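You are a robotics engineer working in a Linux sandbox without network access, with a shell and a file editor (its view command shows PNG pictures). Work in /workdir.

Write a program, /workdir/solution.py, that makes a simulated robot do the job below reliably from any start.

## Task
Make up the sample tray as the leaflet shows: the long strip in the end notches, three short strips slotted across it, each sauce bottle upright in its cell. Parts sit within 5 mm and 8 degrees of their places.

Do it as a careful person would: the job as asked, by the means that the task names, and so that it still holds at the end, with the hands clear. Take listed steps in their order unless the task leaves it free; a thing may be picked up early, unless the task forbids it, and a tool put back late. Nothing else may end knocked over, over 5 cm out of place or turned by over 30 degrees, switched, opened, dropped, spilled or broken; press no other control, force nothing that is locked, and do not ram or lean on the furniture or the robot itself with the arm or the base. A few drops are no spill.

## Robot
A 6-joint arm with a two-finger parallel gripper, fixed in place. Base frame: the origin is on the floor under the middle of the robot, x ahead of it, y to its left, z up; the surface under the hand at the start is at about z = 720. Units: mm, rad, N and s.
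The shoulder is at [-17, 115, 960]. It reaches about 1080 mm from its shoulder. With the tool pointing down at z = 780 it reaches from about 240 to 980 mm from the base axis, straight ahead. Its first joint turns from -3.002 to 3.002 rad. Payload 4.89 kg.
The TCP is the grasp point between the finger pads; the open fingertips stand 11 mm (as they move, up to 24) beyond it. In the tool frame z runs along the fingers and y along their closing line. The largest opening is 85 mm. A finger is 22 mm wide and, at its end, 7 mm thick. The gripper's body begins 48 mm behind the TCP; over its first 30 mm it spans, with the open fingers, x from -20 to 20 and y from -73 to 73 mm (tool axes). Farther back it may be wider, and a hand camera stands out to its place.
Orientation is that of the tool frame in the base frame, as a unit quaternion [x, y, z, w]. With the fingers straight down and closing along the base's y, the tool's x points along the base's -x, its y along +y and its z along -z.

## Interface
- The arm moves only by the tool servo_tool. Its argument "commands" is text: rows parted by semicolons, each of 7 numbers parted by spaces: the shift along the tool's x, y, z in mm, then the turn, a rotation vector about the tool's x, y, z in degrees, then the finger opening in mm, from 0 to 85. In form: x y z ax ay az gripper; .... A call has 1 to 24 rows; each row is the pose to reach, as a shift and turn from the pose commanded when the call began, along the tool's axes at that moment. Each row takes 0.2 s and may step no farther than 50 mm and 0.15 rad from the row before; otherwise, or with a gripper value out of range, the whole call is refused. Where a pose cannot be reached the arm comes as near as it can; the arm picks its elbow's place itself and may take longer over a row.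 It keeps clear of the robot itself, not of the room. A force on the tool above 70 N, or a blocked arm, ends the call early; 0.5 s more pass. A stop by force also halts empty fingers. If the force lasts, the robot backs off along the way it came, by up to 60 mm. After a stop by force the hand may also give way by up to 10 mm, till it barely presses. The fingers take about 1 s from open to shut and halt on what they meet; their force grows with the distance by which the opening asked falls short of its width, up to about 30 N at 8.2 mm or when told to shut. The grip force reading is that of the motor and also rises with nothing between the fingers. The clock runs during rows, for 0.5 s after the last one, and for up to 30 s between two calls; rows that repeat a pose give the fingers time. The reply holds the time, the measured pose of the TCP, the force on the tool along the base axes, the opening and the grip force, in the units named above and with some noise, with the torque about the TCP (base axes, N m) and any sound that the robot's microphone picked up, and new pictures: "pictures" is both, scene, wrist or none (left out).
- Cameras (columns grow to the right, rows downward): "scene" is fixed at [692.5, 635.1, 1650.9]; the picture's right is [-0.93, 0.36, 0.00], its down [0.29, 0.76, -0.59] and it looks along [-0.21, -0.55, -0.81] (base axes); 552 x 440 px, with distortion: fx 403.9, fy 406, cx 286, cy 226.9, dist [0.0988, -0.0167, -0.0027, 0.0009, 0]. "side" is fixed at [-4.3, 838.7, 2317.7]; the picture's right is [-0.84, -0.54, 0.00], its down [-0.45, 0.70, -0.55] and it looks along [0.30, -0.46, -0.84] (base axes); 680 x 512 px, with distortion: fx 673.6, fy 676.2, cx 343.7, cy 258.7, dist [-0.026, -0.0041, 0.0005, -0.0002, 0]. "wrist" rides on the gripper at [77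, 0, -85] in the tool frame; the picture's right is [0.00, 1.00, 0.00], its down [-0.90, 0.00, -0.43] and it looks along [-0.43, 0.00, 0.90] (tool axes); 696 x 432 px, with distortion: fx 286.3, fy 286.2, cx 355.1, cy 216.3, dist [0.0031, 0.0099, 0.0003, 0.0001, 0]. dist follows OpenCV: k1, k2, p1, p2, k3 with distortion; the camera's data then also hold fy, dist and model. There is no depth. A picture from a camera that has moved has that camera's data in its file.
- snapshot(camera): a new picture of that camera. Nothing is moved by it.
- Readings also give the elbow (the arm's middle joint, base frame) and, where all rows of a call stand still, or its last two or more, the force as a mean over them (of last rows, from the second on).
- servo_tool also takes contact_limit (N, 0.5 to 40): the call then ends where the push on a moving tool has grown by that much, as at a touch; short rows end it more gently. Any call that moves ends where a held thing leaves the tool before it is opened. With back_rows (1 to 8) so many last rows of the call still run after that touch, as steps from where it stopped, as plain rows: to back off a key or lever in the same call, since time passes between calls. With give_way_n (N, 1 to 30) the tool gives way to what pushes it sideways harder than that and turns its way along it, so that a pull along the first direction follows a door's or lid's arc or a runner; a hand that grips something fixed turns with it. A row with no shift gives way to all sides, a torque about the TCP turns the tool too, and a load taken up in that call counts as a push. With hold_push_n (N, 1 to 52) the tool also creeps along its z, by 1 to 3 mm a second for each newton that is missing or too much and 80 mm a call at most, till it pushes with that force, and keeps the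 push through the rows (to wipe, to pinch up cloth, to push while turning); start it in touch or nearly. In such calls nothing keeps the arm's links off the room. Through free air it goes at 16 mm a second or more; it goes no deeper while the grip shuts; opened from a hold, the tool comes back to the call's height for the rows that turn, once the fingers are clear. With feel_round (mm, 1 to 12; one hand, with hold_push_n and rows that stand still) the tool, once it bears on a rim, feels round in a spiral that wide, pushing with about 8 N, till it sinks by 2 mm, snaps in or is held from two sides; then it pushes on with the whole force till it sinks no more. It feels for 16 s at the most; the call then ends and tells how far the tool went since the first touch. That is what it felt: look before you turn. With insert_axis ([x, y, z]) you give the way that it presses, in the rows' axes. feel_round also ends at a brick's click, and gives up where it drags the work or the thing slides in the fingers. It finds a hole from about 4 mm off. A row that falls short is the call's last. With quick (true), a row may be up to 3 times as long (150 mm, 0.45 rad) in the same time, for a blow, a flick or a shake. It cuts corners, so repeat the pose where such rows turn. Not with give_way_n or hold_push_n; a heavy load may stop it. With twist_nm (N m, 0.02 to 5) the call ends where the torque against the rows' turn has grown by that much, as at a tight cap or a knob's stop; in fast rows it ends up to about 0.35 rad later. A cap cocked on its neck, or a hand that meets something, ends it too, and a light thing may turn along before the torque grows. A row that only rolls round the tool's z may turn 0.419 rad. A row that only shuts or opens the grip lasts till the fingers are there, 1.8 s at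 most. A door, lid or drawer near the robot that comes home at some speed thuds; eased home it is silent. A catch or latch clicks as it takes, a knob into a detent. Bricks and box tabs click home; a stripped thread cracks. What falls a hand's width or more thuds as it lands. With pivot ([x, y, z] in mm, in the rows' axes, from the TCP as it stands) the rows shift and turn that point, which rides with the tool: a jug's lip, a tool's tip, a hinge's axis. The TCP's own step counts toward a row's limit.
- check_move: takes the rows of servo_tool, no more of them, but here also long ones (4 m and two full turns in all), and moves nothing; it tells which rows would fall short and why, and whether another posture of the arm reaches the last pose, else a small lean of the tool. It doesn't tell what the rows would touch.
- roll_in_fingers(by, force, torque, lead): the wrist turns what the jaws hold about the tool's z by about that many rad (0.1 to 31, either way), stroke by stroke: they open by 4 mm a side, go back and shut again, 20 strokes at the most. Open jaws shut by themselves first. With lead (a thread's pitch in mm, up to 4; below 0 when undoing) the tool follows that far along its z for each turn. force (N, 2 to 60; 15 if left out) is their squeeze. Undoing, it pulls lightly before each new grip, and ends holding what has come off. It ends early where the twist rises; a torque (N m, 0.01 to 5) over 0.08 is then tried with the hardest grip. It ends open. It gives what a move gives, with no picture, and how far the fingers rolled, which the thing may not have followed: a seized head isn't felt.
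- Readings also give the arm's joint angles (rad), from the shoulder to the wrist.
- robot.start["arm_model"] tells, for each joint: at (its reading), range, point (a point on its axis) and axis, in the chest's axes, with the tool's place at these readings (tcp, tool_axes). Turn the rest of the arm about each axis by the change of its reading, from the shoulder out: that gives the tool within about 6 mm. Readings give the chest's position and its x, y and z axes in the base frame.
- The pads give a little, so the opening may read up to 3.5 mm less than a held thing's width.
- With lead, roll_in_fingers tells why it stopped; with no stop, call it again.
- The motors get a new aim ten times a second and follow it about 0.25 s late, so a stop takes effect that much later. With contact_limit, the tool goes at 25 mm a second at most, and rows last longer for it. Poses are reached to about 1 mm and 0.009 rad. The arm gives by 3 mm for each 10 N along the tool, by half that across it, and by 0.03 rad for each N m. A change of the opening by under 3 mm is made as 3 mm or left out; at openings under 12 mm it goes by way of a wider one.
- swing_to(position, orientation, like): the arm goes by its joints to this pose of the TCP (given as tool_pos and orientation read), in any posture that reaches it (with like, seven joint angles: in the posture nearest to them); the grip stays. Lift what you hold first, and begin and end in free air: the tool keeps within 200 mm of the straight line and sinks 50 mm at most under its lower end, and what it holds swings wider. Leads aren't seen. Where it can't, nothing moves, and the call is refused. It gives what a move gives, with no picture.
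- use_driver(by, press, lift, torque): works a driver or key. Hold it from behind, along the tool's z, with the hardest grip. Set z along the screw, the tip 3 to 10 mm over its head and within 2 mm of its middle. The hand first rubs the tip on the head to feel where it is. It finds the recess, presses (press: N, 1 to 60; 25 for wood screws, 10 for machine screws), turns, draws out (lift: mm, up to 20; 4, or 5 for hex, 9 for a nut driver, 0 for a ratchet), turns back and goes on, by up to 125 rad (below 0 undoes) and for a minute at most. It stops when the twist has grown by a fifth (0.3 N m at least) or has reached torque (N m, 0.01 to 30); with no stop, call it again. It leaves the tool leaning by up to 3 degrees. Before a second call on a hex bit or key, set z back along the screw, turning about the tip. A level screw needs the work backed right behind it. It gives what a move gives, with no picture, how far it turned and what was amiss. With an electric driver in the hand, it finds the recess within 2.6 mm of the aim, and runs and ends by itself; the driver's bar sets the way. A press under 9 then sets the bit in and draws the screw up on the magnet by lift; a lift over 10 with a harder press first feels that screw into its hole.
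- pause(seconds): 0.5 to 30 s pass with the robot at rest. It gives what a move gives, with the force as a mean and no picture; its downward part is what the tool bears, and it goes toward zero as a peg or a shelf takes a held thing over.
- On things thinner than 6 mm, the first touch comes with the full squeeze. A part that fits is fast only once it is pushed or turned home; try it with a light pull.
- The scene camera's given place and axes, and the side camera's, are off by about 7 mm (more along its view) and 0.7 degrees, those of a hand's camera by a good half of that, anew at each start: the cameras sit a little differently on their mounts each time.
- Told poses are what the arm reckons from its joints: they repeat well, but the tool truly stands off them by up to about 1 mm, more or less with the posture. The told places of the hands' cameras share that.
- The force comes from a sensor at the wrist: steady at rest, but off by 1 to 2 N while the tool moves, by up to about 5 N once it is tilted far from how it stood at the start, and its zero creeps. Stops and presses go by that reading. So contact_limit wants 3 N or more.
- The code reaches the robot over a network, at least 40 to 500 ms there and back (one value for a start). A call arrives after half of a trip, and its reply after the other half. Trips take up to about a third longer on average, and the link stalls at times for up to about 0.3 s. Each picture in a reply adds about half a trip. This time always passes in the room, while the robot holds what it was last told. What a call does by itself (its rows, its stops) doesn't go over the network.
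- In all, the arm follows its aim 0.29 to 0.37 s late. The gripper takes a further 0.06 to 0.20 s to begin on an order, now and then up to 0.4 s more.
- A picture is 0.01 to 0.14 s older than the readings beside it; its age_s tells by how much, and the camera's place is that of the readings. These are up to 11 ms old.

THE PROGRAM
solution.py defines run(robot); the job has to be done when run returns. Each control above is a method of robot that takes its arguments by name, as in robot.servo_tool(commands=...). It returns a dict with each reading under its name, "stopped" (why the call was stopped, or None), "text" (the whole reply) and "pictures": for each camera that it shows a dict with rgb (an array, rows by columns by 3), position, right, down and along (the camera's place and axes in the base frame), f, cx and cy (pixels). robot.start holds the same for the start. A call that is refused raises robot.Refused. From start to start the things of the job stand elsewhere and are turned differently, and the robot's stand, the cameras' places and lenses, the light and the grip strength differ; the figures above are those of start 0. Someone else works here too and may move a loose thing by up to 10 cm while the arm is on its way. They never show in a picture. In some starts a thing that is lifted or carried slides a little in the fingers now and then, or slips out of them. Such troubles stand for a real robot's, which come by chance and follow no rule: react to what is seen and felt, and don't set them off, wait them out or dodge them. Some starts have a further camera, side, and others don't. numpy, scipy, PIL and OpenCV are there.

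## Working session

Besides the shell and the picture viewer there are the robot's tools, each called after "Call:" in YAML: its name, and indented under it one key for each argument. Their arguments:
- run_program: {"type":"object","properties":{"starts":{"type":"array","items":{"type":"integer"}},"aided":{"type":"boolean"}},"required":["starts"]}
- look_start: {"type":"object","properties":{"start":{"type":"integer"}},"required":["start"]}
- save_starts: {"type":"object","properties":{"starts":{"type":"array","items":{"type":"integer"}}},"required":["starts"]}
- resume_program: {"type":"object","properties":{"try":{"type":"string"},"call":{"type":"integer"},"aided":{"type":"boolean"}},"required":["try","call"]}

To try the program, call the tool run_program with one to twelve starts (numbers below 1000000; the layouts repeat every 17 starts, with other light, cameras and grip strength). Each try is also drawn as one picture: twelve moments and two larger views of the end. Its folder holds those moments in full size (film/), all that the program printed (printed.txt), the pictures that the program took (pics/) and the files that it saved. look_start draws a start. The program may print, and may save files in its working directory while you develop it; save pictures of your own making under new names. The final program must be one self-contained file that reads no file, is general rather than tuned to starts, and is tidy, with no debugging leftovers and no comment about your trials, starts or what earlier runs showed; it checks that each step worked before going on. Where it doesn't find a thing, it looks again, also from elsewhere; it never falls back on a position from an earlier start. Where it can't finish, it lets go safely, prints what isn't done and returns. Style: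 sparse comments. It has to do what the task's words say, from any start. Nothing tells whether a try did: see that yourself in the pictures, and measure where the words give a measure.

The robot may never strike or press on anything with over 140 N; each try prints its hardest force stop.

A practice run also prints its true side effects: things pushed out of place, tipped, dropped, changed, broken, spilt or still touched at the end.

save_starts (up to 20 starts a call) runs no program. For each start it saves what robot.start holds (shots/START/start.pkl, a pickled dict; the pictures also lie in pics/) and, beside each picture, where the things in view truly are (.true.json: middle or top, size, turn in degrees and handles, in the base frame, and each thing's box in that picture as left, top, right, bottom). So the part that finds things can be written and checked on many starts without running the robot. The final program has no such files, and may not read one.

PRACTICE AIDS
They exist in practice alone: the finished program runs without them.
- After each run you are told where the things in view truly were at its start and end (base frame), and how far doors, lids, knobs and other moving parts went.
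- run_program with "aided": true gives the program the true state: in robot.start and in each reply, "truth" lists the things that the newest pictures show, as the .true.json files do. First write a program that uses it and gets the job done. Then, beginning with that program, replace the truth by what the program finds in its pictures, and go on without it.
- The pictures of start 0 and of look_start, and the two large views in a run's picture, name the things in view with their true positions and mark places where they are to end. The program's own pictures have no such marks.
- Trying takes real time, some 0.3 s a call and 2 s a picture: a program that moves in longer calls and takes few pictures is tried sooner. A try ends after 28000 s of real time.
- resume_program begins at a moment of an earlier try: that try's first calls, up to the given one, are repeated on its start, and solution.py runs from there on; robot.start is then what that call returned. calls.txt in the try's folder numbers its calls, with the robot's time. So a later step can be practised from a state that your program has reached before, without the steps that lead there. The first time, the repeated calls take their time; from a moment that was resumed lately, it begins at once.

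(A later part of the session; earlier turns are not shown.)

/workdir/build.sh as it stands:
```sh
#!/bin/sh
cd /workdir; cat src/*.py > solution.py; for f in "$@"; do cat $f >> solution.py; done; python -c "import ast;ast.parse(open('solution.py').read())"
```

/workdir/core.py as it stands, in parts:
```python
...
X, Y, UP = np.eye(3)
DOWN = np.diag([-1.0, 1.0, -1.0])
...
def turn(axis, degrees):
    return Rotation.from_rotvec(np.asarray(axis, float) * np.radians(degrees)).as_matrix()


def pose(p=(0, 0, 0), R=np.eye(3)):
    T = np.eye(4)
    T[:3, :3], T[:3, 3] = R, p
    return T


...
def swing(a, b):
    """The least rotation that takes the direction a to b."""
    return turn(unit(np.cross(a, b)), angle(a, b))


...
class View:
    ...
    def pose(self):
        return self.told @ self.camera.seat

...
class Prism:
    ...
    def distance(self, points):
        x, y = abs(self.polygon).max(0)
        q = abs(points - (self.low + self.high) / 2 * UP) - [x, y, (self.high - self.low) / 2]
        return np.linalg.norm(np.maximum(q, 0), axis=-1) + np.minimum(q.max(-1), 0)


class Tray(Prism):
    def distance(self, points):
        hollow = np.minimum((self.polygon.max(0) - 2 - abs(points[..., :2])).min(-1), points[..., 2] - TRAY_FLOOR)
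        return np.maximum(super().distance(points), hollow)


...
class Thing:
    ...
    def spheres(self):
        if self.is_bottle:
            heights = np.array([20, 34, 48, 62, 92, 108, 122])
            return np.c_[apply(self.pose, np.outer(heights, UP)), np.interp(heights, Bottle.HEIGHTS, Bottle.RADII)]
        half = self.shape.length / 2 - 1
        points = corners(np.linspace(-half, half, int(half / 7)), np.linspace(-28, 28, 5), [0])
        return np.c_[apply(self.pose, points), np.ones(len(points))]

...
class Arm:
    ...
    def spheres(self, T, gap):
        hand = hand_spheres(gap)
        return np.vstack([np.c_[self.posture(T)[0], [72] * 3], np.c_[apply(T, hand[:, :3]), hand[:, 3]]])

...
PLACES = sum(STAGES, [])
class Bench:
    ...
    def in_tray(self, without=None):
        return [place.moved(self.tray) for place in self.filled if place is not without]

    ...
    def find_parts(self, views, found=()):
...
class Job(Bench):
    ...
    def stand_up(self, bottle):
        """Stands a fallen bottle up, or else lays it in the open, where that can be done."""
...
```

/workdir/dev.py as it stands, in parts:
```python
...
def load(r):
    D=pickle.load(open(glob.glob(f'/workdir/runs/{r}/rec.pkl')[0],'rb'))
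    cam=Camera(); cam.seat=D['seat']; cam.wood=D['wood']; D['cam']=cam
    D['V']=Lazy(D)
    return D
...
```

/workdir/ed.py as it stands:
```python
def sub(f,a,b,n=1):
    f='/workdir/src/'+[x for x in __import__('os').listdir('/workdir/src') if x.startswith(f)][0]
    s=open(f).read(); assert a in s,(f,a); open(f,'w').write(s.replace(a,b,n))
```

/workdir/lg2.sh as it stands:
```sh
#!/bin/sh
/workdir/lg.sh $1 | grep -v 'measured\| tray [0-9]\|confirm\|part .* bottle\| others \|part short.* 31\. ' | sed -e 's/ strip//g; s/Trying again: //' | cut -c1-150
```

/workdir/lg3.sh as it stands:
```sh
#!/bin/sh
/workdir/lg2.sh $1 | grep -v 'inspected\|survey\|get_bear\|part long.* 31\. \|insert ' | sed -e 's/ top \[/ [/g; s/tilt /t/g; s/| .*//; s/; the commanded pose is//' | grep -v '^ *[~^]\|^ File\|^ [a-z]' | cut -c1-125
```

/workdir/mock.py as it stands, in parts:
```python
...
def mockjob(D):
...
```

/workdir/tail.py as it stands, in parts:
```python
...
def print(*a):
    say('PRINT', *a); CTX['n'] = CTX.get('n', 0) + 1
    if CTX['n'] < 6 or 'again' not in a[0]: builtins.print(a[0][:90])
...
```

```bash
cd /workdir; cat > t33.py <<'E'
from mock import *
import itertools
# bottles leaning in a cell / lying on the strips; which have a plan?
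def trial(r,nfilled,cell,az,tilt,kind):
    D=DS[r]; j=mockjob(D); j.verbose=False
    j.loose=[Thing(t.shape,t.pose.copy()) for t in LO[r] if t.is_bottle and t.upright]; j.rails=RA[r]; j.others=[]
    j.filled=PLACES[:4+nfilled]
    for p in PLACES[4:5+nfilled]:
        c=[t for t in j.loose if t.shape is p.shape]
        if c: j.loose.remove(c[0])
    p=PLACES[4+nfilled]; d=turn(UP,az)@X
    top=turn(np.cross(UP,d),tilt)@UP
    mid=p.middle*[1,1,0]+ (20*d+87*UP if kind=='lean' else 83*UP+10*d)
    b=Thing(p.shape,j.tray@pose(mid-62*top,swing(UP,top)))
    if min((t.distance(b.spheres()[:,:3])-b.spheres()[:,3]).min() for t in j.in_tray() if t.is_bottle)<-2 if nfilled else False: return None
    j.loose.append(b); j.misses[b.shape]=1; j.info=''
    j.arm.robot.T=j.arm.aim=j.arm.tool=j.board@pose((0,0,250),DOWN)
    n=[0]; mr=j.make_room
    def m2(*a):
        x=mr(*a); n[0]+=x; return x
    j.make_room=m2
    t0=time.time()
    try: j.stand_up(b); return '%d:%s %.0fs'%(n[0],j.info.split('open')[1],time.time()-t0)
    except Setback as e: return 'FAIL %s %.0fs'%(e,time.time()-t0)
DS,LO,RA={}, {}, {}
for r in sys.argv[1:]:
    D=DS[r]=load(r); j=mockjob(D); j.find_parts([D['V'][i] for i in list(D['V'])[1:6]]); LO[r]=j.loose; RA[r]=j.rails
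    for nf,az,(tilt,kind) in itertools.product((0,2,5),(0,90,180,270,135),((43,'lean'),(88,'lie'))):
        x=trial(r,nf,0,az,tilt,kind)
        if x: print(r[-7:],nf,az,kind,x,flush=True)
E
python t33.py 026_start5 2>&1 | cut -c1-110
```

```text
_start5 0 0 lean 0: 47 along 64 room 6.8 toolz [ 0.5 -0.  -0.9] 1s
_start5 0 0 lie 0: 57 along 46 room 4.2 toolz [ 0. -0. -1.] 0s
_start5 0 90 lean 0: 34 along 102 room 35.6 toolz [ 0.  -0.3 -1. ] 0s
_start5 0 90 lie 0: 57 along 46 room 4.2 toolz [ 0.  0. -1.] 0s
_start5 0 180 lean FAIL there is no room to take the red bottle 0s
_start5 0 180 lie 0: 57 along 46 room 4.2 toolz [-0. -0. -1.] 0s
_start5 0 270 lean 0: 34 along 102 room 31.7 toolz [ 0.   0.3 -1. ] 0s
_start5 0 270 lie 0: 34 along 102 room 5.7 toolz [ 0.   0.9 -0.5] 0s
_start5 0 135 lean 0: 34 along 102 room 34.7 toolz [ 0.2 -0.2 -1. ] 0s
_start5 0 135 lie 0: 57 along 46 room 4.4 toolz [-0.  0. -1.] 0s
_start5 2 0 lean 0: 32 along 98 room 23.4 toolz [ 0.5 -0.  -0.9] 0s
_start5 2 0 lie 0: 32 along 96 room 14.3 toolz [ 0. -0. -1.] 0s
_start5 2 180 lean 0: 32 along 98 room 23.4 toolz [-0.5 -0.  -0.9] 0s
_start5 2 180 lie 0: 47 along 16 room 6.3 toolz [-0. -0. -1.] 0s
_start5 2 135 lean 1: 34 along 102 room 31.2 toolz [ 0.2 -0.2 -1. ] 1s
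_start5 2 135 lie 0: 57 along 46 room 4.4 toolz [-0.  0. -1.] 0s
_start5 5 135 lean 1: 34 along 102 room 36.4 toolz [ 0.2 -0.2 -1. ] 1s
```

```bash
cd /workdir; python - <<'E'
from ed import sub
sub('f','''        for x in np.outer([1, -1] if abs(lean) < 40 else [np.sign(lean)], np.cross(side, z)):
''','''        for x in (np.cross(side, z), np.cross(z, side)):
''')
E
ls -d runs/02[0-6]*_start{5,12,15,7,16,10,11} 2>/dev/null; python t33.py 026_start5 026_start3 022_start12 020_start15 2>&1 | cut -c1-100 | awk '{k=$1" "$2; o[k]=o[k]" | "$3" "substr($4,1,3)" "$5 $6" "$8" r"$10} END{for(k in o) print k o[k]}' | sort
```

```text
runs/020_start15
runs/022_start12
runs/024_start5
runs/026_start5
_start3 0 | 0 lea 0:34 102 r38.1 | 0 lie 0:57 46 r4.2 | 90 lea 0:34 102 r35.6 | 90 lie 0:34 102 r8.5 | 180 lea 0:34 102 r31.7 | 180 lie 0:34 102 r5.7 | 270 lea 0:34 102 r31.7 | 270 lie 0:34 102 r5.7 | 135 lea 0:34 102 r34.7 | 135 lie 0:34 102 r10.8
_start3 2 | 0 lea 0:34 102 r25.4 | 0 lie 0:32 96 r14.3 | 180 lea 0:34 102 r25.4 | 180 lie 0:47 16 r6.3 | 135 lea 1:34 102 r31.2 | 135 lie 0:57 46 r4.4
_start3 5 | 135 lea 1:34 102 r36.4
_start5 0 | 0 lea 0:47 64 r6.8 | 0 lie 0:57 46 r4.2 | 90 lea 0:34 102 r35.6 | 90 lie 0:57 46 r4.2 | 180 lea 0:34 102 r31.7 | 180 lie 0:57 46 r4.2 | 270 lea 0:34 102 r31.7 | 270 lie 0:34 102 r5.7 | 135 lea 0:34 102 r34.7 | 135 lie 0:57 46 r4.4
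_start5 2 | 0 lea 0:32 98 r23.4 | 0 lie 0:32 96 r14.3 | 180 lea 0:34 102 r25.4 | 180 lie 0:47 16 r6.3 | 135 lea 1:34 102 r31.2 | 135 lie 0:57 46 r4.4
_start5 5 | 135 lea 1:34 102 r36.4
start12 0 | 0 lea 0:34 102 r38.1 | 0 lie 0:57 46 r4.2 | 90 lea 0:34 102 r35.6 | 90 lie 0:57 46 r4.2 | 180 lea 0:34 102 r31.7 | 180 lie 0:34 102 r5.7 | 270 lea 0:34 102 r31.7 | 270 lie 0:34 102 r5.7 | 135 lea 0:34 102 r34.7 | 135 lie 0:34 102 r10.8
start12 2 | 0 lea 0:34 102 r25.4 | 0 lie 0:32 96 r14.3 | 180 lea 0:34 102 r25.4 | 180 lie 0:34 102 r5.7 | 135 lea 1:34 102 r31.2 | 135 lie 0:57 46 r4.4
start12 5 | 135 lea 1:34 102 r36.4
start15 0 | 0 lea 0:34 102 r38.1 | 0 lie 0:57 46 r4.2 | 90 lea 0:34 102 r35.6 | 90 lie 0:34 102 r8.5 | 180 lea 0:34 102 r31.7 | 180 lie 0:57 46 r4.2 | 270 lea 0:34 102 r31.7 | 270 lie 0:57 46 r4.2 | 135 lea 0:34 102 r34.7 | 135 lie 0:57 46 r4.4
start15 2 | 0 lea 0:34 102 r25.4 | 0 lie 0:32 96 r14.3 | 180 lea 0:34 102 r25.4 | 180 lie 0:34 102 r5.7 | 135 lea 1:34 102 r31.2 | 135 lie 0:57 46 r4.4
start15 5 | 135 lea 1:34 102 r36.4
```

```bash
cd /workdir; sed -i '2s/.*/P_STRIP, P_BOTTLE, MOST, STOP_AFTER, MAX_CALLS = 0.5, 0.0, 2, 4, 450/; s/^P_CELL = .*/P_CELL = 0/' drop2.py; head -3 drop2.py; ./build.sh tail.py drop2.py
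```

```text
P_STRIP, P_BOTTLE, MOST, STOP_AFTER, MAX_CALLS = 0.5, 0.0, 2, 4, 450
P_CELL = 0
```

Call:
run_program:
  starts: [7,10,11,16,32]
  aided: true

```text
start 7: the program ran to its end; ended at 806 s after 161 calls; force stops 0; side effects: strip long on the floor; picture: runs/027_start7/film.png
truly, at the start (base frame, mm): long divider strip middle [765.0, 417.0, 763.0], turned 0.0 degrees; short divider strip middle [735.0, 467.0, 763.0], turned 0.0 degrees; short divider strip middle [735.0, 517.0, 763.0], turned 0.0 degrees; short divider strip middle [735.0, 567.0, 763.0], turned 0.0 degrees; red sauce bottle middle [840.0, -8.0, 794.0], turned -90.0 degrees; yellow sauce bottle middle [636.0, -86.0, 794.0], turned -26.0 degrees; green sauce bottle middle [647.0, -216.0, 794.0], turned 33.0 degrees; white sauce bottle middle [638.0, 14.0, 794.0], turned 104.0 degrees; red sauce bottle middle [784.0, -308.0, 740.0], turned -3.0 degrees; yellow sauce bottle middle [840.0, -88.0, 794.0], turned -90.0 degrees; green sauce bottle middle [713.0, -112.0, 794.0], turned 82.0 degrees; white sauce bottle middle [702.0, 61.0, 794.0], turned 83.0 degrees; bottle work board middle [775.0, 182.0, 733.0], turned -90.0 degrees; white sample tray middle [800.0, 182.0, 753.0], turned -90.0 degrees
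truly, at the end (base frame, mm): long divider strip middle [58.0, 495.0, 1.0], turned 14.0 degrees; short divider strip middle [735.0, 469.0, 763.0], turned 0.0 degrees; short divider strip middle [735.0, 519.0, 763.0], turned 0.0 degrees; short divider strip middle [735.0, 567.0, 763.0], turned 0.0 degrees; red sauce bottle middle [840.0, -8.0, 794.0], turned -90.0 degrees; yellow sauce bottle middle [636.0, -86.0, 794.0], turned -26.0 degrees; green sauce bottle middle [647.0, -216.0, 794.0], turned 33.0 degrees; white sauce bottle middle [638.0, 14.0, 794.0], turned 104.0 degrees; red sauce bottle middle [784.0, -308.0, 740.0], turned -3.0 degrees; yellow sauce bottle middle [840.0, -88.0, 794.0], turned -90.0 degrees; green sauce bottle middle [713.0, -112.0, 794.0], turned 82.0 degrees; white sauce bottle middle [702.0, 61.0, 794.0], turned 83.0 degrees; bottle work board middle [775.0, 182.0, 733.0], turned -90.0 degrees; white sample tray middle [800.0, 182.0, 753.0], turned -90.0 degrees
truly, parts that move: lid left corner tab turns from 85 (shut) to 0 (open) degrees: -0 at the start, -0 to -0 on the way, -0 at the end; lid left corner tab turns from 85 (shut) to 0 (open) degrees: -0.1 at the start, -0.1 to -0.1 on the way, -0.1 at the end; lid front flap turns from 74 (shut) to 0 (open) degrees: 16.5 at the start, 16.5 to 16.5 on the way, 16.5 at the end; lid front flap turns from 74 (shut) to 0 (open) degrees: 9.6 at the start, 9.6 to 9.6 on the way, 9.6 at the end; lid left corner tab turns from 85 (shut) to 0 (open) degrees: -0 at the start, -0 to -0 on the way, -0 at the end; lid left corner tab turns from 85 (shut) to 0 (open) degrees: -0 at the start, -0 to -0 on the way, -0 at the end; lid left corner tab turns from 85 (shut) to 0 (open) degrees: -0.1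 at the start, -0.1 to -0.1 on the way, -0.1 at the end
Trying again: stopped in row 10: the held thing left the tool; the commanded pose is now t
Trying again: stopped in row 8: the held thing left the tool; the commanded pose is now th
Trying again: no long strip is to be seen
Trying again: no long strip is to be seen
mmands="; ".join(" ".join(f"{v:.3f}" for v in row) for row in rows), **options))
              ~~~~~~~~~~~~~~~~~~~~~^^^^^^^^^^^^^^^^^^^^^^^^^^^^^^^^^^^^^^^^^^^^^^^^^^^^^^^^^^^^^^^^^^^^^^^^^^^^^^^^^^
  File "solution.py", line 1582, in _servo
    return self.keep(self.r.servo_tool(**k), k)
           ~~~~~~~~~^^^^^^^^^^^^^^^^^^^^^^^^^^^
  File "solution.py", line 1549, in _limit
    if len(REC) > MAX_CALLS or time.process_time() > 500: raise RuntimeError('too many calls')
                                                          ^^^^^^^^^^^^^^^^^^^^^^^^^^^^^^^^^^^^
RuntimeError: too many calls

start 10: the program ran to its end; ended at 1060 s after 453 calls; force stops 0; side effects: none; picture: runs/027_start10/film.png
truly, at the start (base frame, mm): long divider strip middle [715.0, 367.0, 763.0], turned 0.0 degrees; short divider strip middle [685.0, 417.0, 763.0], turned 0.0 degrees; short divider strip middle [685.0, 467.0, 763.0], turned 0.0 degrees; short divider strip middle [685.0, 517.0, 763.0], turned 0.0 degrees; red sauce bottle middle [790.0, -58.0, 794.0], turned -90.0 degrees; yellow sauce bottle middle [698.0, -66.0, 794.0], turned -171.0 degrees; green sauce bottle middle [611.0, -283.0, 794.0], turned -52.0 degrees; white sauce bottle middle [715.0, -1.0, 794.0], turned 0.0 degrees; red sauce bottle middle [714.0, -202.0, 794.0], turned -32.0 degrees; yellow sauce bottle middle [790.0, -138.0, 794.0], turned -90.0 degrees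; green sauce bottle middle [705.0, -138.0, 794.0], turned -90.0 degrees; white sauce bottle middle [641.0, 62.0, 794.0], turned -11.0 degrees
truly, at the end (base frame, mm): long divider strip middle [836.0, 634.0, 721.0], turned -27.0 degrees; short divider strip middle [685.0, 417.0, 763.0], turned 0.0 degrees; short divider strip middle [685.0, 467.0, 763.0], turned 0.0 degrees; short divider strip middle [685.0, 517.0, 763.0], turned 0.0 degrees; red sauce bottle middle [790.0, -58.0, 794.0], turned -90.0 degrees; yellow sauce bottle middle [698.0, -66.0, 794.0], turned -171.0 degrees; green sauce bottle middle [611.0, -283.0, 794.0], turned -52.0 degrees; white sauce bottle middle [715.0, -1.0, 794.0], turned 0.0 degrees; red sauce bottle middle [714.0, -202.0, 794.0], turned -32.0 degrees; yellow sauce bottle middle [790.0, -138.0, 794.0], turned -90.0 degrees; green sauce bottle middle [705.0, -138.0, 794.0], turned -90.0 degrees; white sauce bottle middle [641.0, 62.0, 794.0], turned -11.0 degrees; white sample tray middle [750.0, 132.0, 753.0], turned -90.0 degrees; bottle work board middle [725.0, 132.0, 733.0], turned -90.0 degrees
truly, parts that move: lid left corner tab turns from 85 (shut) to 0 (open) degrees: -0 at the start, -0 to -0 on the way, -0 at the end; lid left corner tab turns from 85 (shut) to 0 (open) degrees: -0 at the start, -0 to -0 on the way, -0 at the end; lid left corner tab turns from 85 (shut) to 0 (open) degrees: -0 at the start, -0 to -0 on the way, -0 at the end; lid left corner tab turns from 85 (shut) to 0 (open) degrees: -0.1 at the start, -0.1 to -0.1 on the way, -0.1 at the end; lid left corner tab turns from 85 (shut) to 0 (open) degrees: -0.1 at the start, -0.1 to -0.1 on the way, -0.1 at the end; lid front flap turns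 from 74 (shut) to 0 (open) degrees: 16.5 at the start, 16.5 to 16.5 on the way, 16.5 at the end; lid front flap turns from 74 (shut) to 0 (open) degrees: 9.6 at the start, 9.6 to 9.6 on the way, 9.6 at the end; lid left corner tab turns from 85 (shut) to 0 (open) degrees: 0 at the start, 0 to 0 on the way, 0 at the end
Trying again: forced drop
Trying again: forced drop
Trying again: the long strip is not where it was
Trying again: the long strip is not where it was
Trying again: there is no room to take the long strip
mmands="; ".join(" ".join(f"{v:.3f}" for v in row) for row in rows), **options))
              ~~~~~~~~~~~~~~~~~~~~~^^^^^^^^^^^^^^^^^^^^^^^^^^^^^^^^^^^^^^^^^^^^^^^^^^^^^^^^^^^^^^^^^^^^^^^^^^^^^^^^^^
  File "solution.py", line 1582, in _servo
    return self.keep(self.r.servo_tool(**k), k)
           ~~~~~~~~~^^^^^^^^^^^^^^^^^^^^^^^^^^^
  File "solution.py", line 1549, in _limit
    if len(REC) > MAX_CALLS or time.process_time() > 500: raise RuntimeError('too many calls')
                                                          ^^^^^^^^^^^^^^^^^^^^^^^^^^^^^^^^^^^^
RuntimeError: too many calls

start 11: the program ran to its end; ended at 627 s after 229 calls; force stops 0; side effects: none; picture: runs/027_start11/film.png
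truly, at the start (base frame, mm): long divider strip middle [615.0, 417.0, 763.0], turned 0.0 degrees; short divider strip middle [585.0, 467.0, 763.0], turned 0.0 degrees; short divider strip middle [585.0, 517.0, 763.0], turned 0.0 degrees; short divider strip middle [585.0, 567.0, 763.0], turned 0.0 degrees; red sauce bottle middle [546.0, 55.0, 794.0], turned -137.0 degrees; yellow sauce bottle middle [477.0, -60.0, 794.0], turned -32.0 degrees; green sauce bottle middle [514.0, -218.0, 794.0], turned -81.0 degrees; white sauce bottle middle [526.0, 140.0, 794.0], turned 76.0 degrees; red sauce bottle middle [634.0, -213.0, 794.0], turned -17.0 degrees; yellow sauce bottle middle [690.0, -88.0, 794.0], turned -90.0 degrees; green sauce bottle middle [632.0, -77.0, 794.0], turned -1.0 degrees; white sauce bottle middle [668.0, 14.0, 794.0], turned 98.0 degrees; white sample tray middle [650.0, 182.0, 753.0], turned -90.0 degrees; bottle work board middle [625.0, 182.0, 733.0], turned -90.0 degrees; rubber ball middle [710.0, -168.0, 754.0], turned -90.0 degrees
truly, at the end (base frame, mm): long divider strip middle [651.0, 183.0, 765.0], turned 90.0 degrees; short divider strip middle [651.0, 136.0, 765.0], turned 0.0 degrees; short divider strip middle [651.0, 183.0, 765.0], turned 0.0 degrees; short divider strip middle [651.0, 230.0, 765.0], turned 0.0 degrees; red sauce bottle middle [546.0, 55.0, 794.0], turned -137.0 degrees; yellow sauce bottle middle [477.0, -60.0, 794.0], turned -32.0 degrees; green sauce bottle middle [514.0, -218.0, 794.0], turned -82.0 degrees; white sauce bottle middle [526.0, 140.0, 794.0], turned 76.0 degrees; red sauce bottle middle [634.0, -213.0, 794.0], turned -17.0 degrees; yellow sauce bottle middle [690.0, -88.0, 794.0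], turned -90.0 degrees; green sauce bottle middle [632.0, -77.0, 794.0], turned -1.0 degrees; white sauce bottle middle [668.0, 14.0, 794.0], turned 98.0 degrees; white sample tray middle [651.0, 182.0, 753.0], turned -90.0 degrees; bottle work board middle [625.0, 182.0, 733.0], turned -90.0 degrees; rubber ball middle [710.0, -168.0, 754.0], turned -90.0 degrees; sample tray leaflet middle [1007.0, 90.0, 853.0], turned -71.0 degrees
truly, parts that move: lid left corner tab turns from 85 (shut) to 0 (open) degrees: -0 at the start, -0 to -0 on the way, -0 at the end; lid front flap turns from 74 (shut) to 0 (open) degrees: 16.5 at the start, 16.5 to 16.5 on the way, 16.5 at the end; lid front flap turns from 74 (shut) to 0 (open) degrees: 9.6 at the start, 9.6 to 9.6 on the way, 9.6 at the end; lid front flap turns from 74 (shut) to 0 (open) degrees: 4.6 at the start, 4.6 to 4.6 on the way, 4.6 at the end; lid left corner tab turns from 85 (shut) to 0 (open) degrees: -0 at the start, -0 to -0 on the way, -0 at the end; lid left corner tab turns from 85 (shut) to 0 (open) degrees: -0 at the start, -0 to -0 on the way, -0 at the end; lid left corner tab turns from 85 (shut) to 0 (open) degrees: -0.1 at the start, -0.1 to -0.1 on the way, -0.1 at the end; lid left corner tab turns from 85 (shut) to 0 (open) degrees: -0.1 at the start, -0.1 to -0.1 on the way, -0.1 at the end
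Trying again: forced drop
Trying again: forced drop
done early

start 16: the program ran to its end; ended at 943 s after 399 calls; force stops 0; side effects: none; picture: runs/027_start16/film.png
truly, at the start (base frame, mm): long divider strip middle [715.0, 367.0, 763.0], turned 0.0 degrees; short divider strip middle [685.0, 417.0, 763.0], turned 0.0 degrees; short divider strip middle [685.0, 467.0, 763.0], turned 0.0 degrees; short divider strip middle [685.0, 517.0, 763.0], turned 0.0 degrees; red sauce bottle middle [790.0, -58.0, 794.0], turned -90.0 degrees; yellow sauce bottle middle [614.0, -125.0, 794.0], turned -173.0 degrees; green sauce bottle middle [607.0, -252.0, 794.0], turned 151.0 degrees; white sauce bottle middle [614.0, -61.0, 794.0], turned 18.0 degrees; red sauce bottle middle [683.0, -239.0, 794.0], turned 77.0 degrees; yellow sauce bottle middle [790.0, -138.0, 794.0], turned -90.0 degrees; green sauce bottle middle [705.0, -138.0, 794.0], turned -90.0 degrees; white sauce bottle middle [631.0, 67.0, 794.0], turned 9.0 degrees; white sample tray middle [750.0, 132.0, 753.0], turned -90.0 degrees; bottle work board middle [725.0, 132.0, 733.0], turned -90.0 degrees
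truly, at the end (base frame, mm): long divider strip middle [750.0, 130.0, 765.0], turned 90.0 degrees; short divider strip middle [727.0, 449.0, 746.0], turned -14.0 degrees; short divider strip middle [706.0, 375.0, 747.0], turned -16.0 degrees; short divider strip middle [685.0, 517.0, 763.0], turned 0.0 degrees; red sauce bottle middle [790.0, -58.0, 794.0], turned -90.0 degrees; yellow sauce bottle middle [614.0, -125.0, 794.0], turned -173.0 degrees; green sauce bottle middle [607.0, -252.0, 794.0], turned 151.0 degrees; white sauce bottle middle [614.0, -61.0, 794.0], turned 18.0 degrees; red sauce bottle middle [683.0, -239.0, 794.0], turned 77.0 degrees; yellow sauce bottle middle [790.0, -138.0, 794.0], turned -90.0 degrees; green sauce bottle middle [705.0, -138.0, 794.0], turned -90.0 degrees; white sauce bottle middle [631.0, 67.0, 794.0], turned 9.0 degrees; sample tray leaflet middle [1076.0, 198.0, 853.0], turned -108.0 degrees; white sample tray middle [750.0, 131.0, 753.0], turned -90.0 degrees; bottle work board middle [725.0, 132.0, 733.0], turned -90.0 degrees
truly, parts that move: lid left corner tab turns from 85 (shut) to 0 (open) degrees: -0 at the start, -0 to -0 on the way, -0 at the end; lid left corner tab turns from 85 (shut) to 0 (open) degrees: -0 at the start, -0 to -0 on the way, -0 at the end
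Trying again: forced drop
Trying again: stopped in row 7: the held thing left the tool; the commanded pose is now th
Trying again: the fingers met something short of the short strip
Trying again: the short strip is not where it was
Trying again: the short strip is not where it was
Not in the tray: short strip, short strip, short strip, red bottle, yellow bottle, green b

start 32: the program ran to its end; ended at 944 s after 253 calls; force stops 0; side effects: none; picture: runs/027_start32/film.png
truly, at the start (base frame, mm): long divider strip middle [765.0, -175.0, 763.0], turned -45.0 degrees; short divider strip middle [779.0, -119.0, 763.0], turned -45.0 degrees; short divider strip middle [815.0, -83.0, 763.0], turned -45.0 degrees; short divider strip middle [850.0, -48.0, 763.0], turned -45.0 degrees; red sauce bottle middle [515.0, -260.0, 794.0], turned 46.0 degrees; yellow sauce bottle middle [341.0, -465.0, 794.0], turned -135.0 degrees; green sauce bottle middle [258.0, -525.0, 794.0], turned -29.0 degrees; white sauce bottle middle [456.0, -347.0, 794.0], turned 27.0 degrees; red sauce bottle middle [230.0, -674.0, 740.0], turned 137.0 degrees; yellow sauce bottle middle [544.0, -489.0, 794.0], turned 123.0 degrees; green sauce bottle middle [453.0, -485.0, 794.0], turned -47.0 degrees; white sauce bottle middle [583.0, -214.0, 794.0], turned 101.0 degrees
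truly, at the end (base frame, mm): long divider strip middle [1048.0, -169.0, 749.0], turned -62.0 degrees; short divider strip middle [779.0, -119.0, 763.0], turned -45.0 degrees; short divider strip middle [815.0, -83.0, 763.0], turned -45.0 degrees; short divider strip middle [850.0, -48.0, 763.0], turned -45.0 degrees; red sauce bottle middle [515.0, -260.0, 794.0], turned 46.0 degrees; yellow sauce bottle middle [341.0, -465.0, 794.0], turned -135.0 degrees; green sauce bottle middle [258.0, -525.0, 794.0], turned -29.0 degrees; white sauce bottle middle [456.0, -347.0, 794.0], turned 27.0 degrees; red sauce bottle middle [230.0, -674.0, 740.0], turned 137.0 degrees; yellow sauce bottle middle [544.0, -489.0, 794.0], turned 123.0 degrees; green sauce bottle middle [453.0, -485.0, 794.0], turned -47.0 degrees; white sauce bottle middle [583.0, -214.0, 794.0], turned 101.0 degrees; white sample tray middle [624.0, -366.0, 753.0], turned -135.0 degrees; bottle work board middle [606.0, -349.0, 733.0], turned -135.0 degrees
truly, parts that move: lid left corner tab turns from 85 (shut) to 0 (open) degrees: -0 at the start, -0 to -0 on the way, -0 at the end; lid front flap turns from 74 (shut) to 0 (open) degrees: 16.5 at the start, 16.5 to 16.5 on the way, 16.5 at the end; lid front flap turns from 74 (shut) to 0 (open) degrees: 9.6 at the start, 9.6 to 9.6 on the way, 9.6 at the end; lid front flap turns from 74 (shut) to 0 (open) degrees: 4.6 at the start, 4.6 to 4.6 on the way, 4.6 at the end; lid left corner tab turns from 85 (shut) to 0 (open) degrees: -0 at the start, -0 to -0 on the way, -0 at the end; lid left corner tab turns from 85 (shut) to 0 (open) degrees: -0 at the start, -0 to -0 on the way, -0 at the end; lid left corner tab turns from 85 (shut) to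 0 (open) degrees: -0.1 at the start, -0.1 to -0.1 on the way, -0.1 at the end; lid left corner tab turns from 85 (shut) to 0 (open) degrees: -0.1 at the start, -0.1 to -0.1 on the way, -0.1 at the end
Trying again: forced drop
Trying again: the long strip is not where it was
Trying again: forced drop
Trying again: no long strip is to be seen
Trying again: there is no room to take the long strip
mmands="; ".join(" ".join(f"{v:.3f}" for v in row) for row in rows), **options))
              ~~~~~~~~~~~~~~~~~~~~~^^^^^^^^^^^^^^^^^^^^^^^^^^^^^^^^^^^^^^^^^^^^^^^^^^^^^^^^^^^^^^^^^^^^^^^^^^^^^^^^^^
  File "solution.py", line 1582, in _servo
    return self.keep(self.r.servo_tool(**k), k)
           ~~~~~~~~~^^^^^^^^^^^^^^^^^^^^^^^^^^^
  File "solution.py", line 1549, in _limit
    if len(REC) > MAX_CALLS or time.process_time() > 500: raise RuntimeError('too many calls')
                                                          ^^^^^^^^^^^^^^^^^^^^^^^^^^^^^^^^^^^^
RuntimeError: too many calls
```

```bash
cd /workdir; for s in 7 10; do echo == $s; ./lg3.sh 027_start$s | grep -v s_in | head -42; done
```

```text
== 7
 14 take long [ -9.4 234.9 31. ] s=0.60 err [ 0.7 -0. 0. ] 
 22 stop row 10: the held thing left the tool tcp [ 25.6 -0.3 123.4] F [-0.2, -0.5, 0.0] gap 0.0
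 43 examined long [35.7 15.7 32.6] [ 90 -38 21] s=0.36 err [-0.1 -0.2 0.6] t79
 49 examined long [35.7 15.8 32.5] [ 90 -38 20] s=0.36 err [-0.1 -0.1 0.5] t79
 49 lay_out long [35.7 15.8 32.5] [ 90 -38 20] s=0.36 err [-0.1 -0.1 0.5] t79
 49 lay_over_edge long [35.7 15.8 32.5] [ 90 -38 20] s=0.36 err [-0.1 -0.1 0.5] t79 
 49 topple long [35.7 15.8 32.5] [ 90 -38 20] s=0.36 err [-0.1 -0.1 0.5] t79 
 49 slide long [35.7 15.8 32.5] [ 90 -38 20] s=0.36 err [-0.1 -0.1 0.5] t79
 49 lay_over_edge long [35.7 15.8 32.5] [ 90 -38 20] s=0.36 err [-0.1 -0.1 0.5] t79 
 49 grip open 68 along 16 toolz [ 3. 1. -10.]
 49 take long [35.7 15.8 32.5] [ 90 -38 20] s=0.36 err [-0.1 -0.1 0.5] t79 
 52 stop row 14 touch tcp [31.6 12.5 49.2] F [-0.1, -0.9, 2.1] gap 68.8
 55 set_down 
 59 stop row 8: the held thing left the tool tcp [-117. 361.5 128. ] F [0.0, -0.2, 0.2] gap 56.3
 97 PRINT no long is to be seen
131 PRINT no long is to be seen
161 Traceback (most recent call last):
RuntimeError: too many calls

161 cpu 506 t 774 mem 471
== 10
 14 take long [ -9.1 234.9 31. ] s=0.67 err [-0.1 0.2 -0. ] 
 20 FORCED ['lon [ 10 137 1] t90']
 21 stop forced drop tcp [ 8.4 108.3 134.2] F [0.9, -0.1, -0.5] gap 0.0
 21 PRINT forced drop
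 40 examined long [ 10.2 137.3 1.5] [ 32 -95 0] s=0.21 err [0.3 0.6 0.5] t90
 46 examined long [ 10. 137.6 1.5] [ 32 -95 0] s=0.19 err [0.2 0.9 0.5] t90
 46 lay_out long [ 10. 137.6 1.5] [ 32 -95 0] s=0.19 err [0.2 0.9 0.5] t90
 46 lay_over_edge long [ 10. 137.6 1.5] [ 32 -95 0] s=0.19 err [0.2 0.9 0.5] t90 
 46 grip open 68 along 16 toolz [ -0. 0. -10.]
 46 take long [ 10. 137.6 1.5] [ 32 -95 0] s=0.19 err [0.2 0.9 0.5] t90 
 49 stop row 14 touch tcp [ 37.7 146.5 18. ] F [0.2, 0.7, 1.0] gap 68.9
 52 set_down 
 56 stop row 10 touch tcp [-149.6 519.9 7.5] F [0.3, 0.2, 0.9] gap 58.1
 66 examined long [-163.2 545.8 -10.5] [-88 -47 0] s=0.39 err [-0.3 -0. 0.5] t90
 66 grip open 28 along 0 toolz [9. 5. 0.]
 66 take long [-163.2 545.8 -10.5] [-88 -47 0] s=0.39 err [-0.3 -0. 0.5] t90 
 73 FORCED ['lon [ 38 480 -4] t94']
 74 stop forced drop tcp [ 33.8 458.7 145.7] F [-0.4, 1.6, -2.2] gap 0.0
 74 PRINT forced drop
 97 examined long [ 37.8 479.8 -2.8] [51 86 -6] s=0.43 err [-0.2 0. 1.2] t94
104 examined long [ 37.6 479.7 -2.8] [51 86 -5] s=0.43 err [-0.4 0. 1.2] t94
104 lay_out long [ 37.6 479.7 -2.8] [51 86 -5] s=0.43 err [-0.4 0. 1.2] t94
104 lay_over_edge long [ 37.6 479.7 -2.8] [51 86 -5] s=0.43 err [-0.4 0. 1.2] t94 
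104 topple long [ 37.6 479.7 -2.8] [51 86 -5] s=0.43 err [-0.4 0. 1.2] t94 
104 slide long [ 37.6 479.7 -2.8] [51 86 -5] s=0.43 err [-0.4 0. 1.2] t94
107 stop row 10 touch tcp [-43. 509.1 16.5] F [0.3, 0.5, 1.2] gap 0.0
117 examined long [ 39. 495. -24.] [-45 -89 13] s=-0.20 err [ 0.9 14.3 -20. ] t94
117 PRINT the long is not where it was
139 examined long [ 37.7 480.3 -3.2] [52 85 -5] s=0.44 err [-0.3 -0.5 0.8] t94
146 examined long [ 37.7 480.3 -3.2] [52 86 -5] s=0.43 err [-0.4 -0.4 0.8] t94
146 lay_out long [ 37.7 480.3 -3.2] [52 86 -5] s=0.43 err [-0.4 -0.4 0.8] t94
146 topple long [ 37.7 480.3 -3.2] [52 86 -5] s=0.43 err [-0.4 -0.4 0.8] t94 
146 slide long [ 37.7 480.3 -3.2] [52 86 -5] s=0.43 err [-0.4 -0.4 0.8] t94
159 examined long [ 47.2 524.3 -5.5] [ 41 88 -24] s=-0.36 err [-64.9 22.5 5.5] t90
159 PRINT the long is not where it was
181 examined long [112.4 501.5 -10.5] [46 89 0] s=0.46 err [ 0.3 -0.2 0.5] t90
188 examined long [112.5 501.3 -10.5] [46 89 0] s=0.47 err [ 0.4 -0.4 0.5] t90
188 lay_out long [112.5 501.3 -10.5] [46 89 0] s=0.47 err [ 0.4 -0.4 0.5] t90
188 topple long [112.5 501.3 -10.5] [46 89 0] s=0.47 err [ 0.4 -0.4 0.5] t90 
188 slide long [112.5 501.3 -10.5] [46 89 0] s=0.47 err [ 0.4 -0.4 0.5] t90
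188 lay_over_edge long [112.5 501.3 -10.5] [46 89 0] s=0.47 err [ 0.4 -0.4 0.5] t90 
188 topple long [112.5 501.3 -10.5] [46 89 0] s=0.47 err [ 0.4 -0.4 0.5] t90 
```

View /workdir/runs/027_start7/film.png

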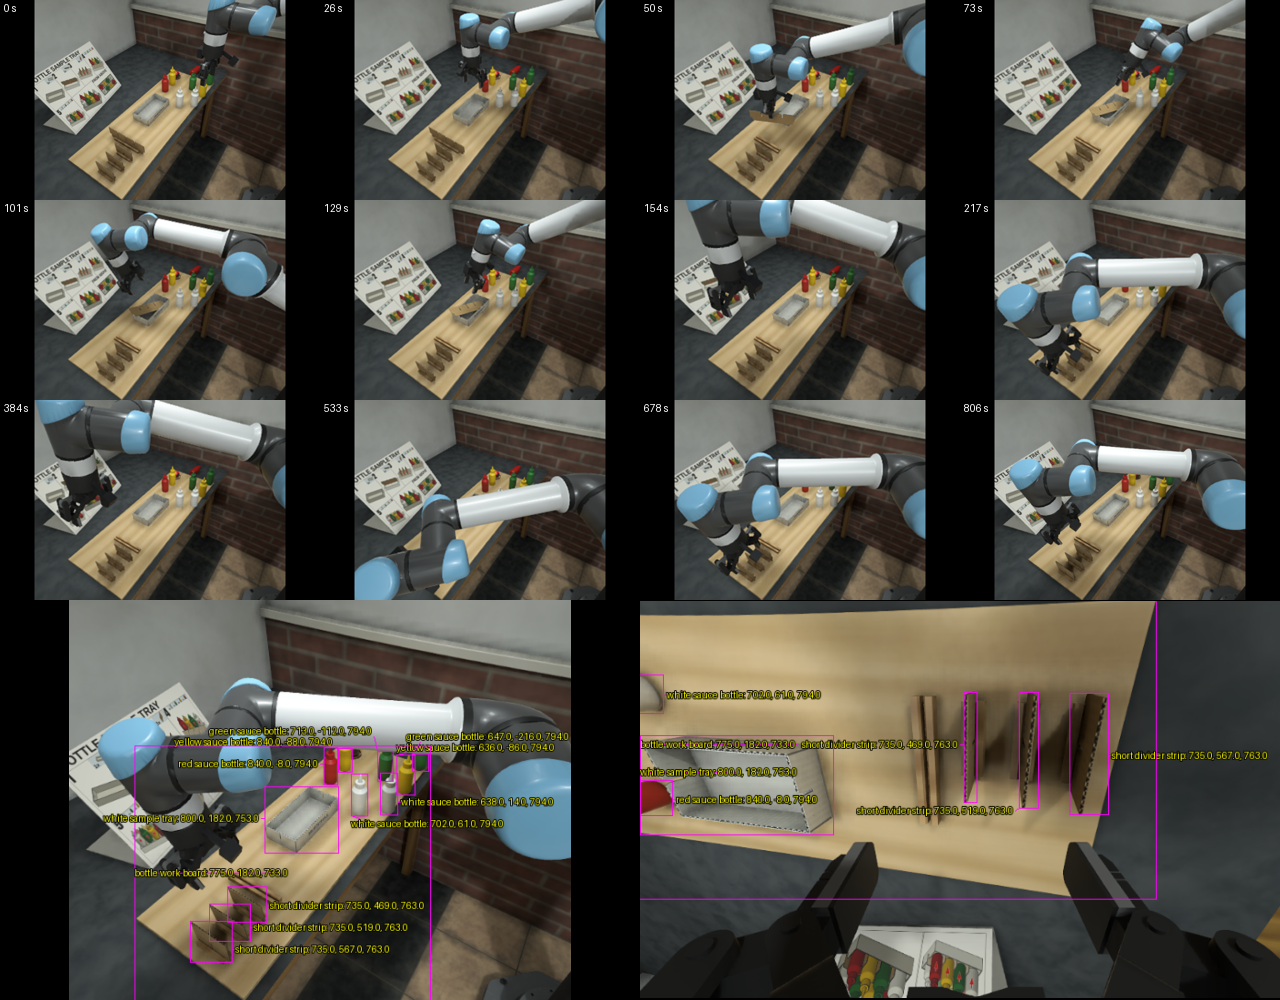

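```bash
cd /workdir; for s in 16 32 11; do echo == $s; ./lg3.sh 027_start$s | grep -v 's_in\|topple\|lay_over_edge\|lay_out' | head -48; done
```

```text
== 16
 14 take long [-10.4 235.1 31. ] s=0.60 err [ 0.6 0.1 -0. ] 
 24 stop row 19 touch tcp [25.2 -0.6 58.8] F [-0.3, -0.1, 1.0] gap 2.8
 31 take short [-40.1 335. 31. ] s=0.58 err [ 0.9 0. -0. ] 
 37 FORCED ['sho [-41 285 31] t0', 'sho [ 3 126 1] t90']
 38 stop forced drop tcp [ 26.5 61.6 203. ] F [-0.3, -0.5, 0.4] gap 0.0
 38 PRINT forced drop
 54 examined short [ 4.4 126.2 1.5] [ 5 -100 0] s=0.22 err [1.3 0.2 0.5] t90
 58 examined short [ 4.2 126.9 2.6] [ 5 -100 7] s=0.23 err [1.1 0.9 1.6] t90
 58 slide short [ 4.2 126.9 2.6] [ 5 -100 7] s=0.23 err [1.1 0.9 1.6] t90
 61 stop row 9 touch tcp [-25.5 142.1 28.1] F [0.0, -0.4, 1.2] gap 0.0
 70 examined short [ 21.7 135.9 1.5] [ 3 -100 0] s=0.25 err [ 0.6 -0.1 0.5] t90
 70 slide short [ 21.7 135.9 1.5] [ 3 -100 0] s=0.25 err [ 0.6 -0.1 0.5] t90
 73 stop row 9 touch tcp [ 22.9 136.1 27.8] F [-0.6, -0.1, 2.1] gap 0.0
 82 examined short [ 39.6 146.5 1.5] [ 3 -100 0] s=0.33 err [ 1.6 -0.5 0.5] t90
 82 grip open 68 along 16 toolz [ -0. -0. -10.]
 82 take short [ 39.6 146.5 1.5] [ 3 -100 0] s=0.33 err [ 1.6 -0.5 0.5] t90 
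 85 stop row 14 touch tcp [ 68.5 147.6 19.1] F [-0.2, 0.8, 1.8] gap 68.4
 88 set_down 
 90 stop row 7: the held thing left the tool tcp [-25.1 282.6 168.1] F [0.1, 0.3, 0.3] gap 56.4
109 examined short [-20.4 243.3 16.4] [-28 -96 0] s=0.26 err [0.5 0.3 1.4] t90
115 examined short [-20.3 243.2 16.3] [-28 -96 1] s=0.26 err [0.7 0.3 1.3] t90
115 grip open 68 along 16 toolz [ -0. -0. -10.]
115 take short [-20.3 243.2 16.3] [-28 -96 1] s=0.26 err [0.7 0.3 1.3] t90 
118 stop row 4 touch tcp [-19.4 244. 77.7] F [-0.2, -0.2, 2.0] gap 68.4
118 PRINT the fingers met something short of the short
140 examined short [-20.5 243.4 16.5] [-28 -96 1] s=0.26 err [0.5 0.4 1.5] t90
146 examined short [-20.4 243.3 16.2] [-28 -96 1] s=0.25 err [0.6 0.3 1.2] t90
146 slide short [-20.4 243.3 16.2] [-28 -96 1] s=0.25 err [0.6 0.3 1.2] t90
149 stop row 10 touch tcp [-14.8 260.2 41.9] F [-1.2, -0.5, 1.8] gap 0.0
158 examined short [ 73.1 289.5 -3.8] [25 97 -2] s=-0.04 err [ 86.1 -27.5 -18.8] t90
158 PRINT the short is not where it was
175 examined short [-12.3 316.8 16.7] [26 97 -1] s=0.33 err [ 0.7 -0.1 1.7] t90
181 examined short [-12.1 316.6 16.7] [26 96 0] s=0.34 err [ 0.8 -0.4 1.7] t90
181 slide short [-12.1 316.6 16.7] [26 96 0] s=0.34 err [ 0.8 -0.4 1.7] t90
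184 stop row 10 touch tcp [-11.4 317. 41.7] F [-0.7, -0.2, 1.5] gap 0.0
193 examined short [ 87.1 316.4 11. ] [-19 -97 13] s=-0.07 err [96. -0.6 -4. ] t90
193 PRINT the short is not where it was
210 examined short [ -7.8 317.2 16.4] [27 96 -1] s=0.32 err [1.2 0.2 1.4] t90
216 examined short [ -7.7 317.1 16.7] [27 96 0] s=0.32 err [1.3 0.1 1.7] t90
216 slide short [ -7.7 317.1 16.7] [27 96 0] s=0.32 err [1.3 0.1 1.7] t90
219 stop row 10 touch tcp [ -7.4 316.8 42.2] F [-0.4, 0.0, 2.2] gap 0.0
228 examined short [ 40.1 306.6 15.1] [-22 -98 -4] s=0.01 err [ 46.1 -11.4 0.1] t90
228 PRINT the short is not where it was
245 examined short [ -5.2 317.5 16.5] [27 96 0] s=0.30 err [ 0.8 -0.5 1.5] t90
251 examined short [ -5.3 317.6 16.9] [27 96 -1] s=0.32 err [ 0.7 -0.4 1.9] t90
251 slide short [ -5.3 317.6 16.9] [27 96 -1] s=0.32 err [ 0.7 -0.4 1.9] t90
263 examined short [ 41.1 307.2 12.2] [-21 -97 -11] s=-0.01 err [ 47.1 -10.8 -2.8] t90
263 PRINT the short is not where it was
== 32
 14 take long [ -9.3 235. 31. ] s=0.73 err [-0. -1.1 0. ] 
 21 FORCED ['lon [ 1 140 1] t90']
 22 stop forced drop tcp [ 16.5 67.2 128.3] F [0.0, -0.4, -0.2] gap 0.0
 22 PRINT forced drop
 41 examined long [ 0.8 139.9 1.5] [-54 -84 0] s=0.30 err [-0.2 -0.5 0.5] t90
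 47 examined long [ 1. 140. 1.5] [-54 -84 0] s=0.29 err [-0.1 -0.5 0.5] t90
 47 slide long [ 1. 140. 1.5] [-54 -84 0] s=0.29 err [-0.1 -0.5 0.5] t90
 50 stop row 10 touch tcp [ 2.3 139.2 26.6] F [-0.6, -1.2, 1.7] gap 0.0
 59 examined long [ 15.9 147.4 -1. ] [-53 -84 -7] s=0.17 err [ 3.7 -2.8 -2. ] t90
 59 slide long [ 15.9 147.4 -1. ] [-53 -84 -7] s=0.17 err [ 3.7 -2.8 -2. ] t90
 62 stop row 7 touch tcp [102.3 150.7 26.7] F [0.2, -0.6, 1.6] gap 0.0
 71 examined long [ 52. 158.5 1.5] [54 84 0] s=0.04 err [ 22. -15.5 0.5] t90
 71 PRINT the long is not where it was
 90 examined long [ 25.4 153.2 1.5] [-53 -85 0] s=0.31 err [-0.4 -0.5 0.5] t90
 96 examined long [ 25.3 153.2 1.5] [-53 -85 0] s=0.31 err [-0.6 -0.4 0.5] t90
 96 slide long [ 25.3 153.2 1.5] [-53 -85 0] s=0.31 err [-0.6 -0.4 0.5] t90
 96 grip open 68 along 16 toolz [ 0. -0. -10.]
 96 take long [ 25.3 153.2 1.5] [-53 -85 0] s=0.31 err [-0.6 -0.4 0.5] t90 
 99 stop row 14 touch tcp [ 25.6 153.6 16.5] F [-0.4, -0.8, 0.8] gap 68.4
102 set_down 
107 stop row 10 touch tcp [-163.8 544.2 7. ] F [-0.4, -0.3, 0.9] gap 58.1
117 examined long [-163.6 544.7 -10.5] [-95 30 0] s=0.46 err [ 0.1 -1.1 0.5] t90
117 grip open 28 along 0 toolz [ 9. 5. -0.]
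117 take long [-163.6 544.7 -10.5] [-95 30 0] s=0.46 err [ 0.1 -1.1 0.5] t90 
124 FORCED ['lon [186 440 17] t0']
125 stop forced drop tcp [130. 420. 146.6] F [-1.2, 0.5, 1.6] gap 0.0
125 PRINT forced drop
134 part short [-40. 384. 31.] s=0.66 err [-1.3 -1.1 0. ] 
163 examined long [-117. 324.6 -6.6] [ 70 -71 -10] s=0.11 err [-295.7 132.4 -23.6] 
171 PRINT no long is to be seen
191 examined long [-118.5 324.6 -12.4] [ 67 -67 -31] s=0.11 err [-296.8 133.4 -29.4] 
220 examined long [184.7 434.2 23.6] [ 4 -1 100] s=0.22 err [-5.1 -3.7 6.6] 
227 examined long [185.3 436.3 20.9] [ 3 0 100] s=0.30 err [-3.1 -2.6 3.9] 
227 slide long [185.3 436.3 20.9] [ 3 0 100] s=0.30 err [-3.1 -2.6 3.9] 
227 PRINT there is no room to take the long
251 Traceback (most recent call last):
RuntimeError: too many calls

251 cpu 505 t 913 mem 484
== 11
 14 take long [ -9.8 235.1 31. ] s=0.74 err [-0.3 -0.1 0. ] 
 24 stop row 19 touch tcp [25.9 -0.4 58.8] F [0.6, 0.4, 0.9] gap 2.9
 31 take short [-39.6 285. 31. ] s=0.80 err [-0.2 -0.2 0. ] 
 37 FORCED ['sho [ -6 118 22] t43']
 38 stop forced drop tcp [ 24.9 54.9 141.5] F [-0.5, 0.3, 0.1] gap 0.0
 38 PRINT forced drop
 56 examined short [ -6.3 119.5 21.3] [ 7 -68 73] s=0.42 err [ 0.1 1.3 -0.7] t43
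 60 examined short [ -6.2 119.6 21.7] [ 7 -68 73] s=0.42 err [ 0.3 1.4 -0.3] t43
 60 grip open 28 along 0 toolz [ 8. 4. -4.]
 60 take short [ -6.2 119.6 21.7] [ 7 -68 73] s=0.42 err [ 0.3 1.4 -0.3] t43 
 66 set_down 
 70 stop row 11 touch tcp [-83.6 101.1 74.4] F [1.2, 1.2, 1.3] gap 3.2
 90 examined short [-74. 126.6 1.5] [ 85 -52 0] s=0.32 err [ 0.5 -0.6 0.5] t90
 94 examined short [-73.7 126.5 1.5] [ 85 -53 0] s=0.32 err [ 0.7 -0.7 0.5] t90
 94 grip open 68 along 16 toolz [ -0. -0. -10.]
 94 take short [-73.7 126.5 1.5] [ 85 -53 0] s=0.32 err [ 0.7 -0.7 0.5] t90 
 97 stop row 14 touch tcp [-72.9 126.4 17. ] F [-0.5, 0.3, 1.5] gap 68.0
100 set_down 
106 stop row 10 touch tcp [-162. 490.1 7.7] F [-0.9, -0.6, 0.6] gap 58.0
116 examined short [-162. 489.6 -10.5] [-89 -46 0] s=0.59 err [ 0.5 -0.6 0.5] t90
116 grip open 28 along 0 toolz [ 9. 5. -0.]
116 take short [-162. 489.6 -10.5] [-89 -46 0] s=0.59 err [ 0.5 -0.6 0.5] t90 
123 FORCED ['sho [-91 446 -3] t93']
124 stop forced drop tcp [-121.5 355.2 146. ] F [-2.0, 0.4, -0.7] gap 0.0
124 PRINT forced drop
145 examined short [-91.4 445.7 -2.6] [92 38 -7] s=0.47 err [ 0.1 -0.5 0.4] t93
151 examined short [-91.6 445.8 -2.3] [92 38 -6] s=0.47 err [-0.2 -0.4 0.7] t93
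151 grip open 68 along 16 toolz [ -0. -2. -10.]
151 take short [-91.6 445.8 -2.3] [92 38 -6] s=0.47 err [-0.2 -0.4 0.7] t93 
156 set_down 
161 stop row 11 touch tcp [-163.8 490.2 7.5] F [-0.6, -0.5, 1.6] gap 58.0
171 examined short [-164.2 489.5 -10.5] [-89 -46 0] s=0.59 err [0.2 0.3 0.5] t90
171 grip open 28 along 0 toolz [ 9. 5. -0.]
171 take short [-164.2 489.5 -10.5] [-89 -46 0] s=0.59 err [0.2 0.3 0.5] t90 
185 stop row 19 touch tcp [ 56.6 -46.2 69.9] F [-0.3, 0.0, 2.4] gap 2.9
192 take short [-39.6 335.2 31. ] s=0.76 err [-0.2 -0. 0. ] 
205 stop row 19 touch tcp [47.5 0.8 59.3] F [-0.1, -0.9, 1.5] gap 2.9
212 take short [-39.5 388.1 31. ] s=0.45 err [-0.1 0.8 0. ] t5 
224 stop row 19 touch tcp [46.6 48. 59.2] F [-0.5, -0.3, 1.2] gap 2.9
228 PRINT done early
228 cpu 53 t 627 mem 430
```

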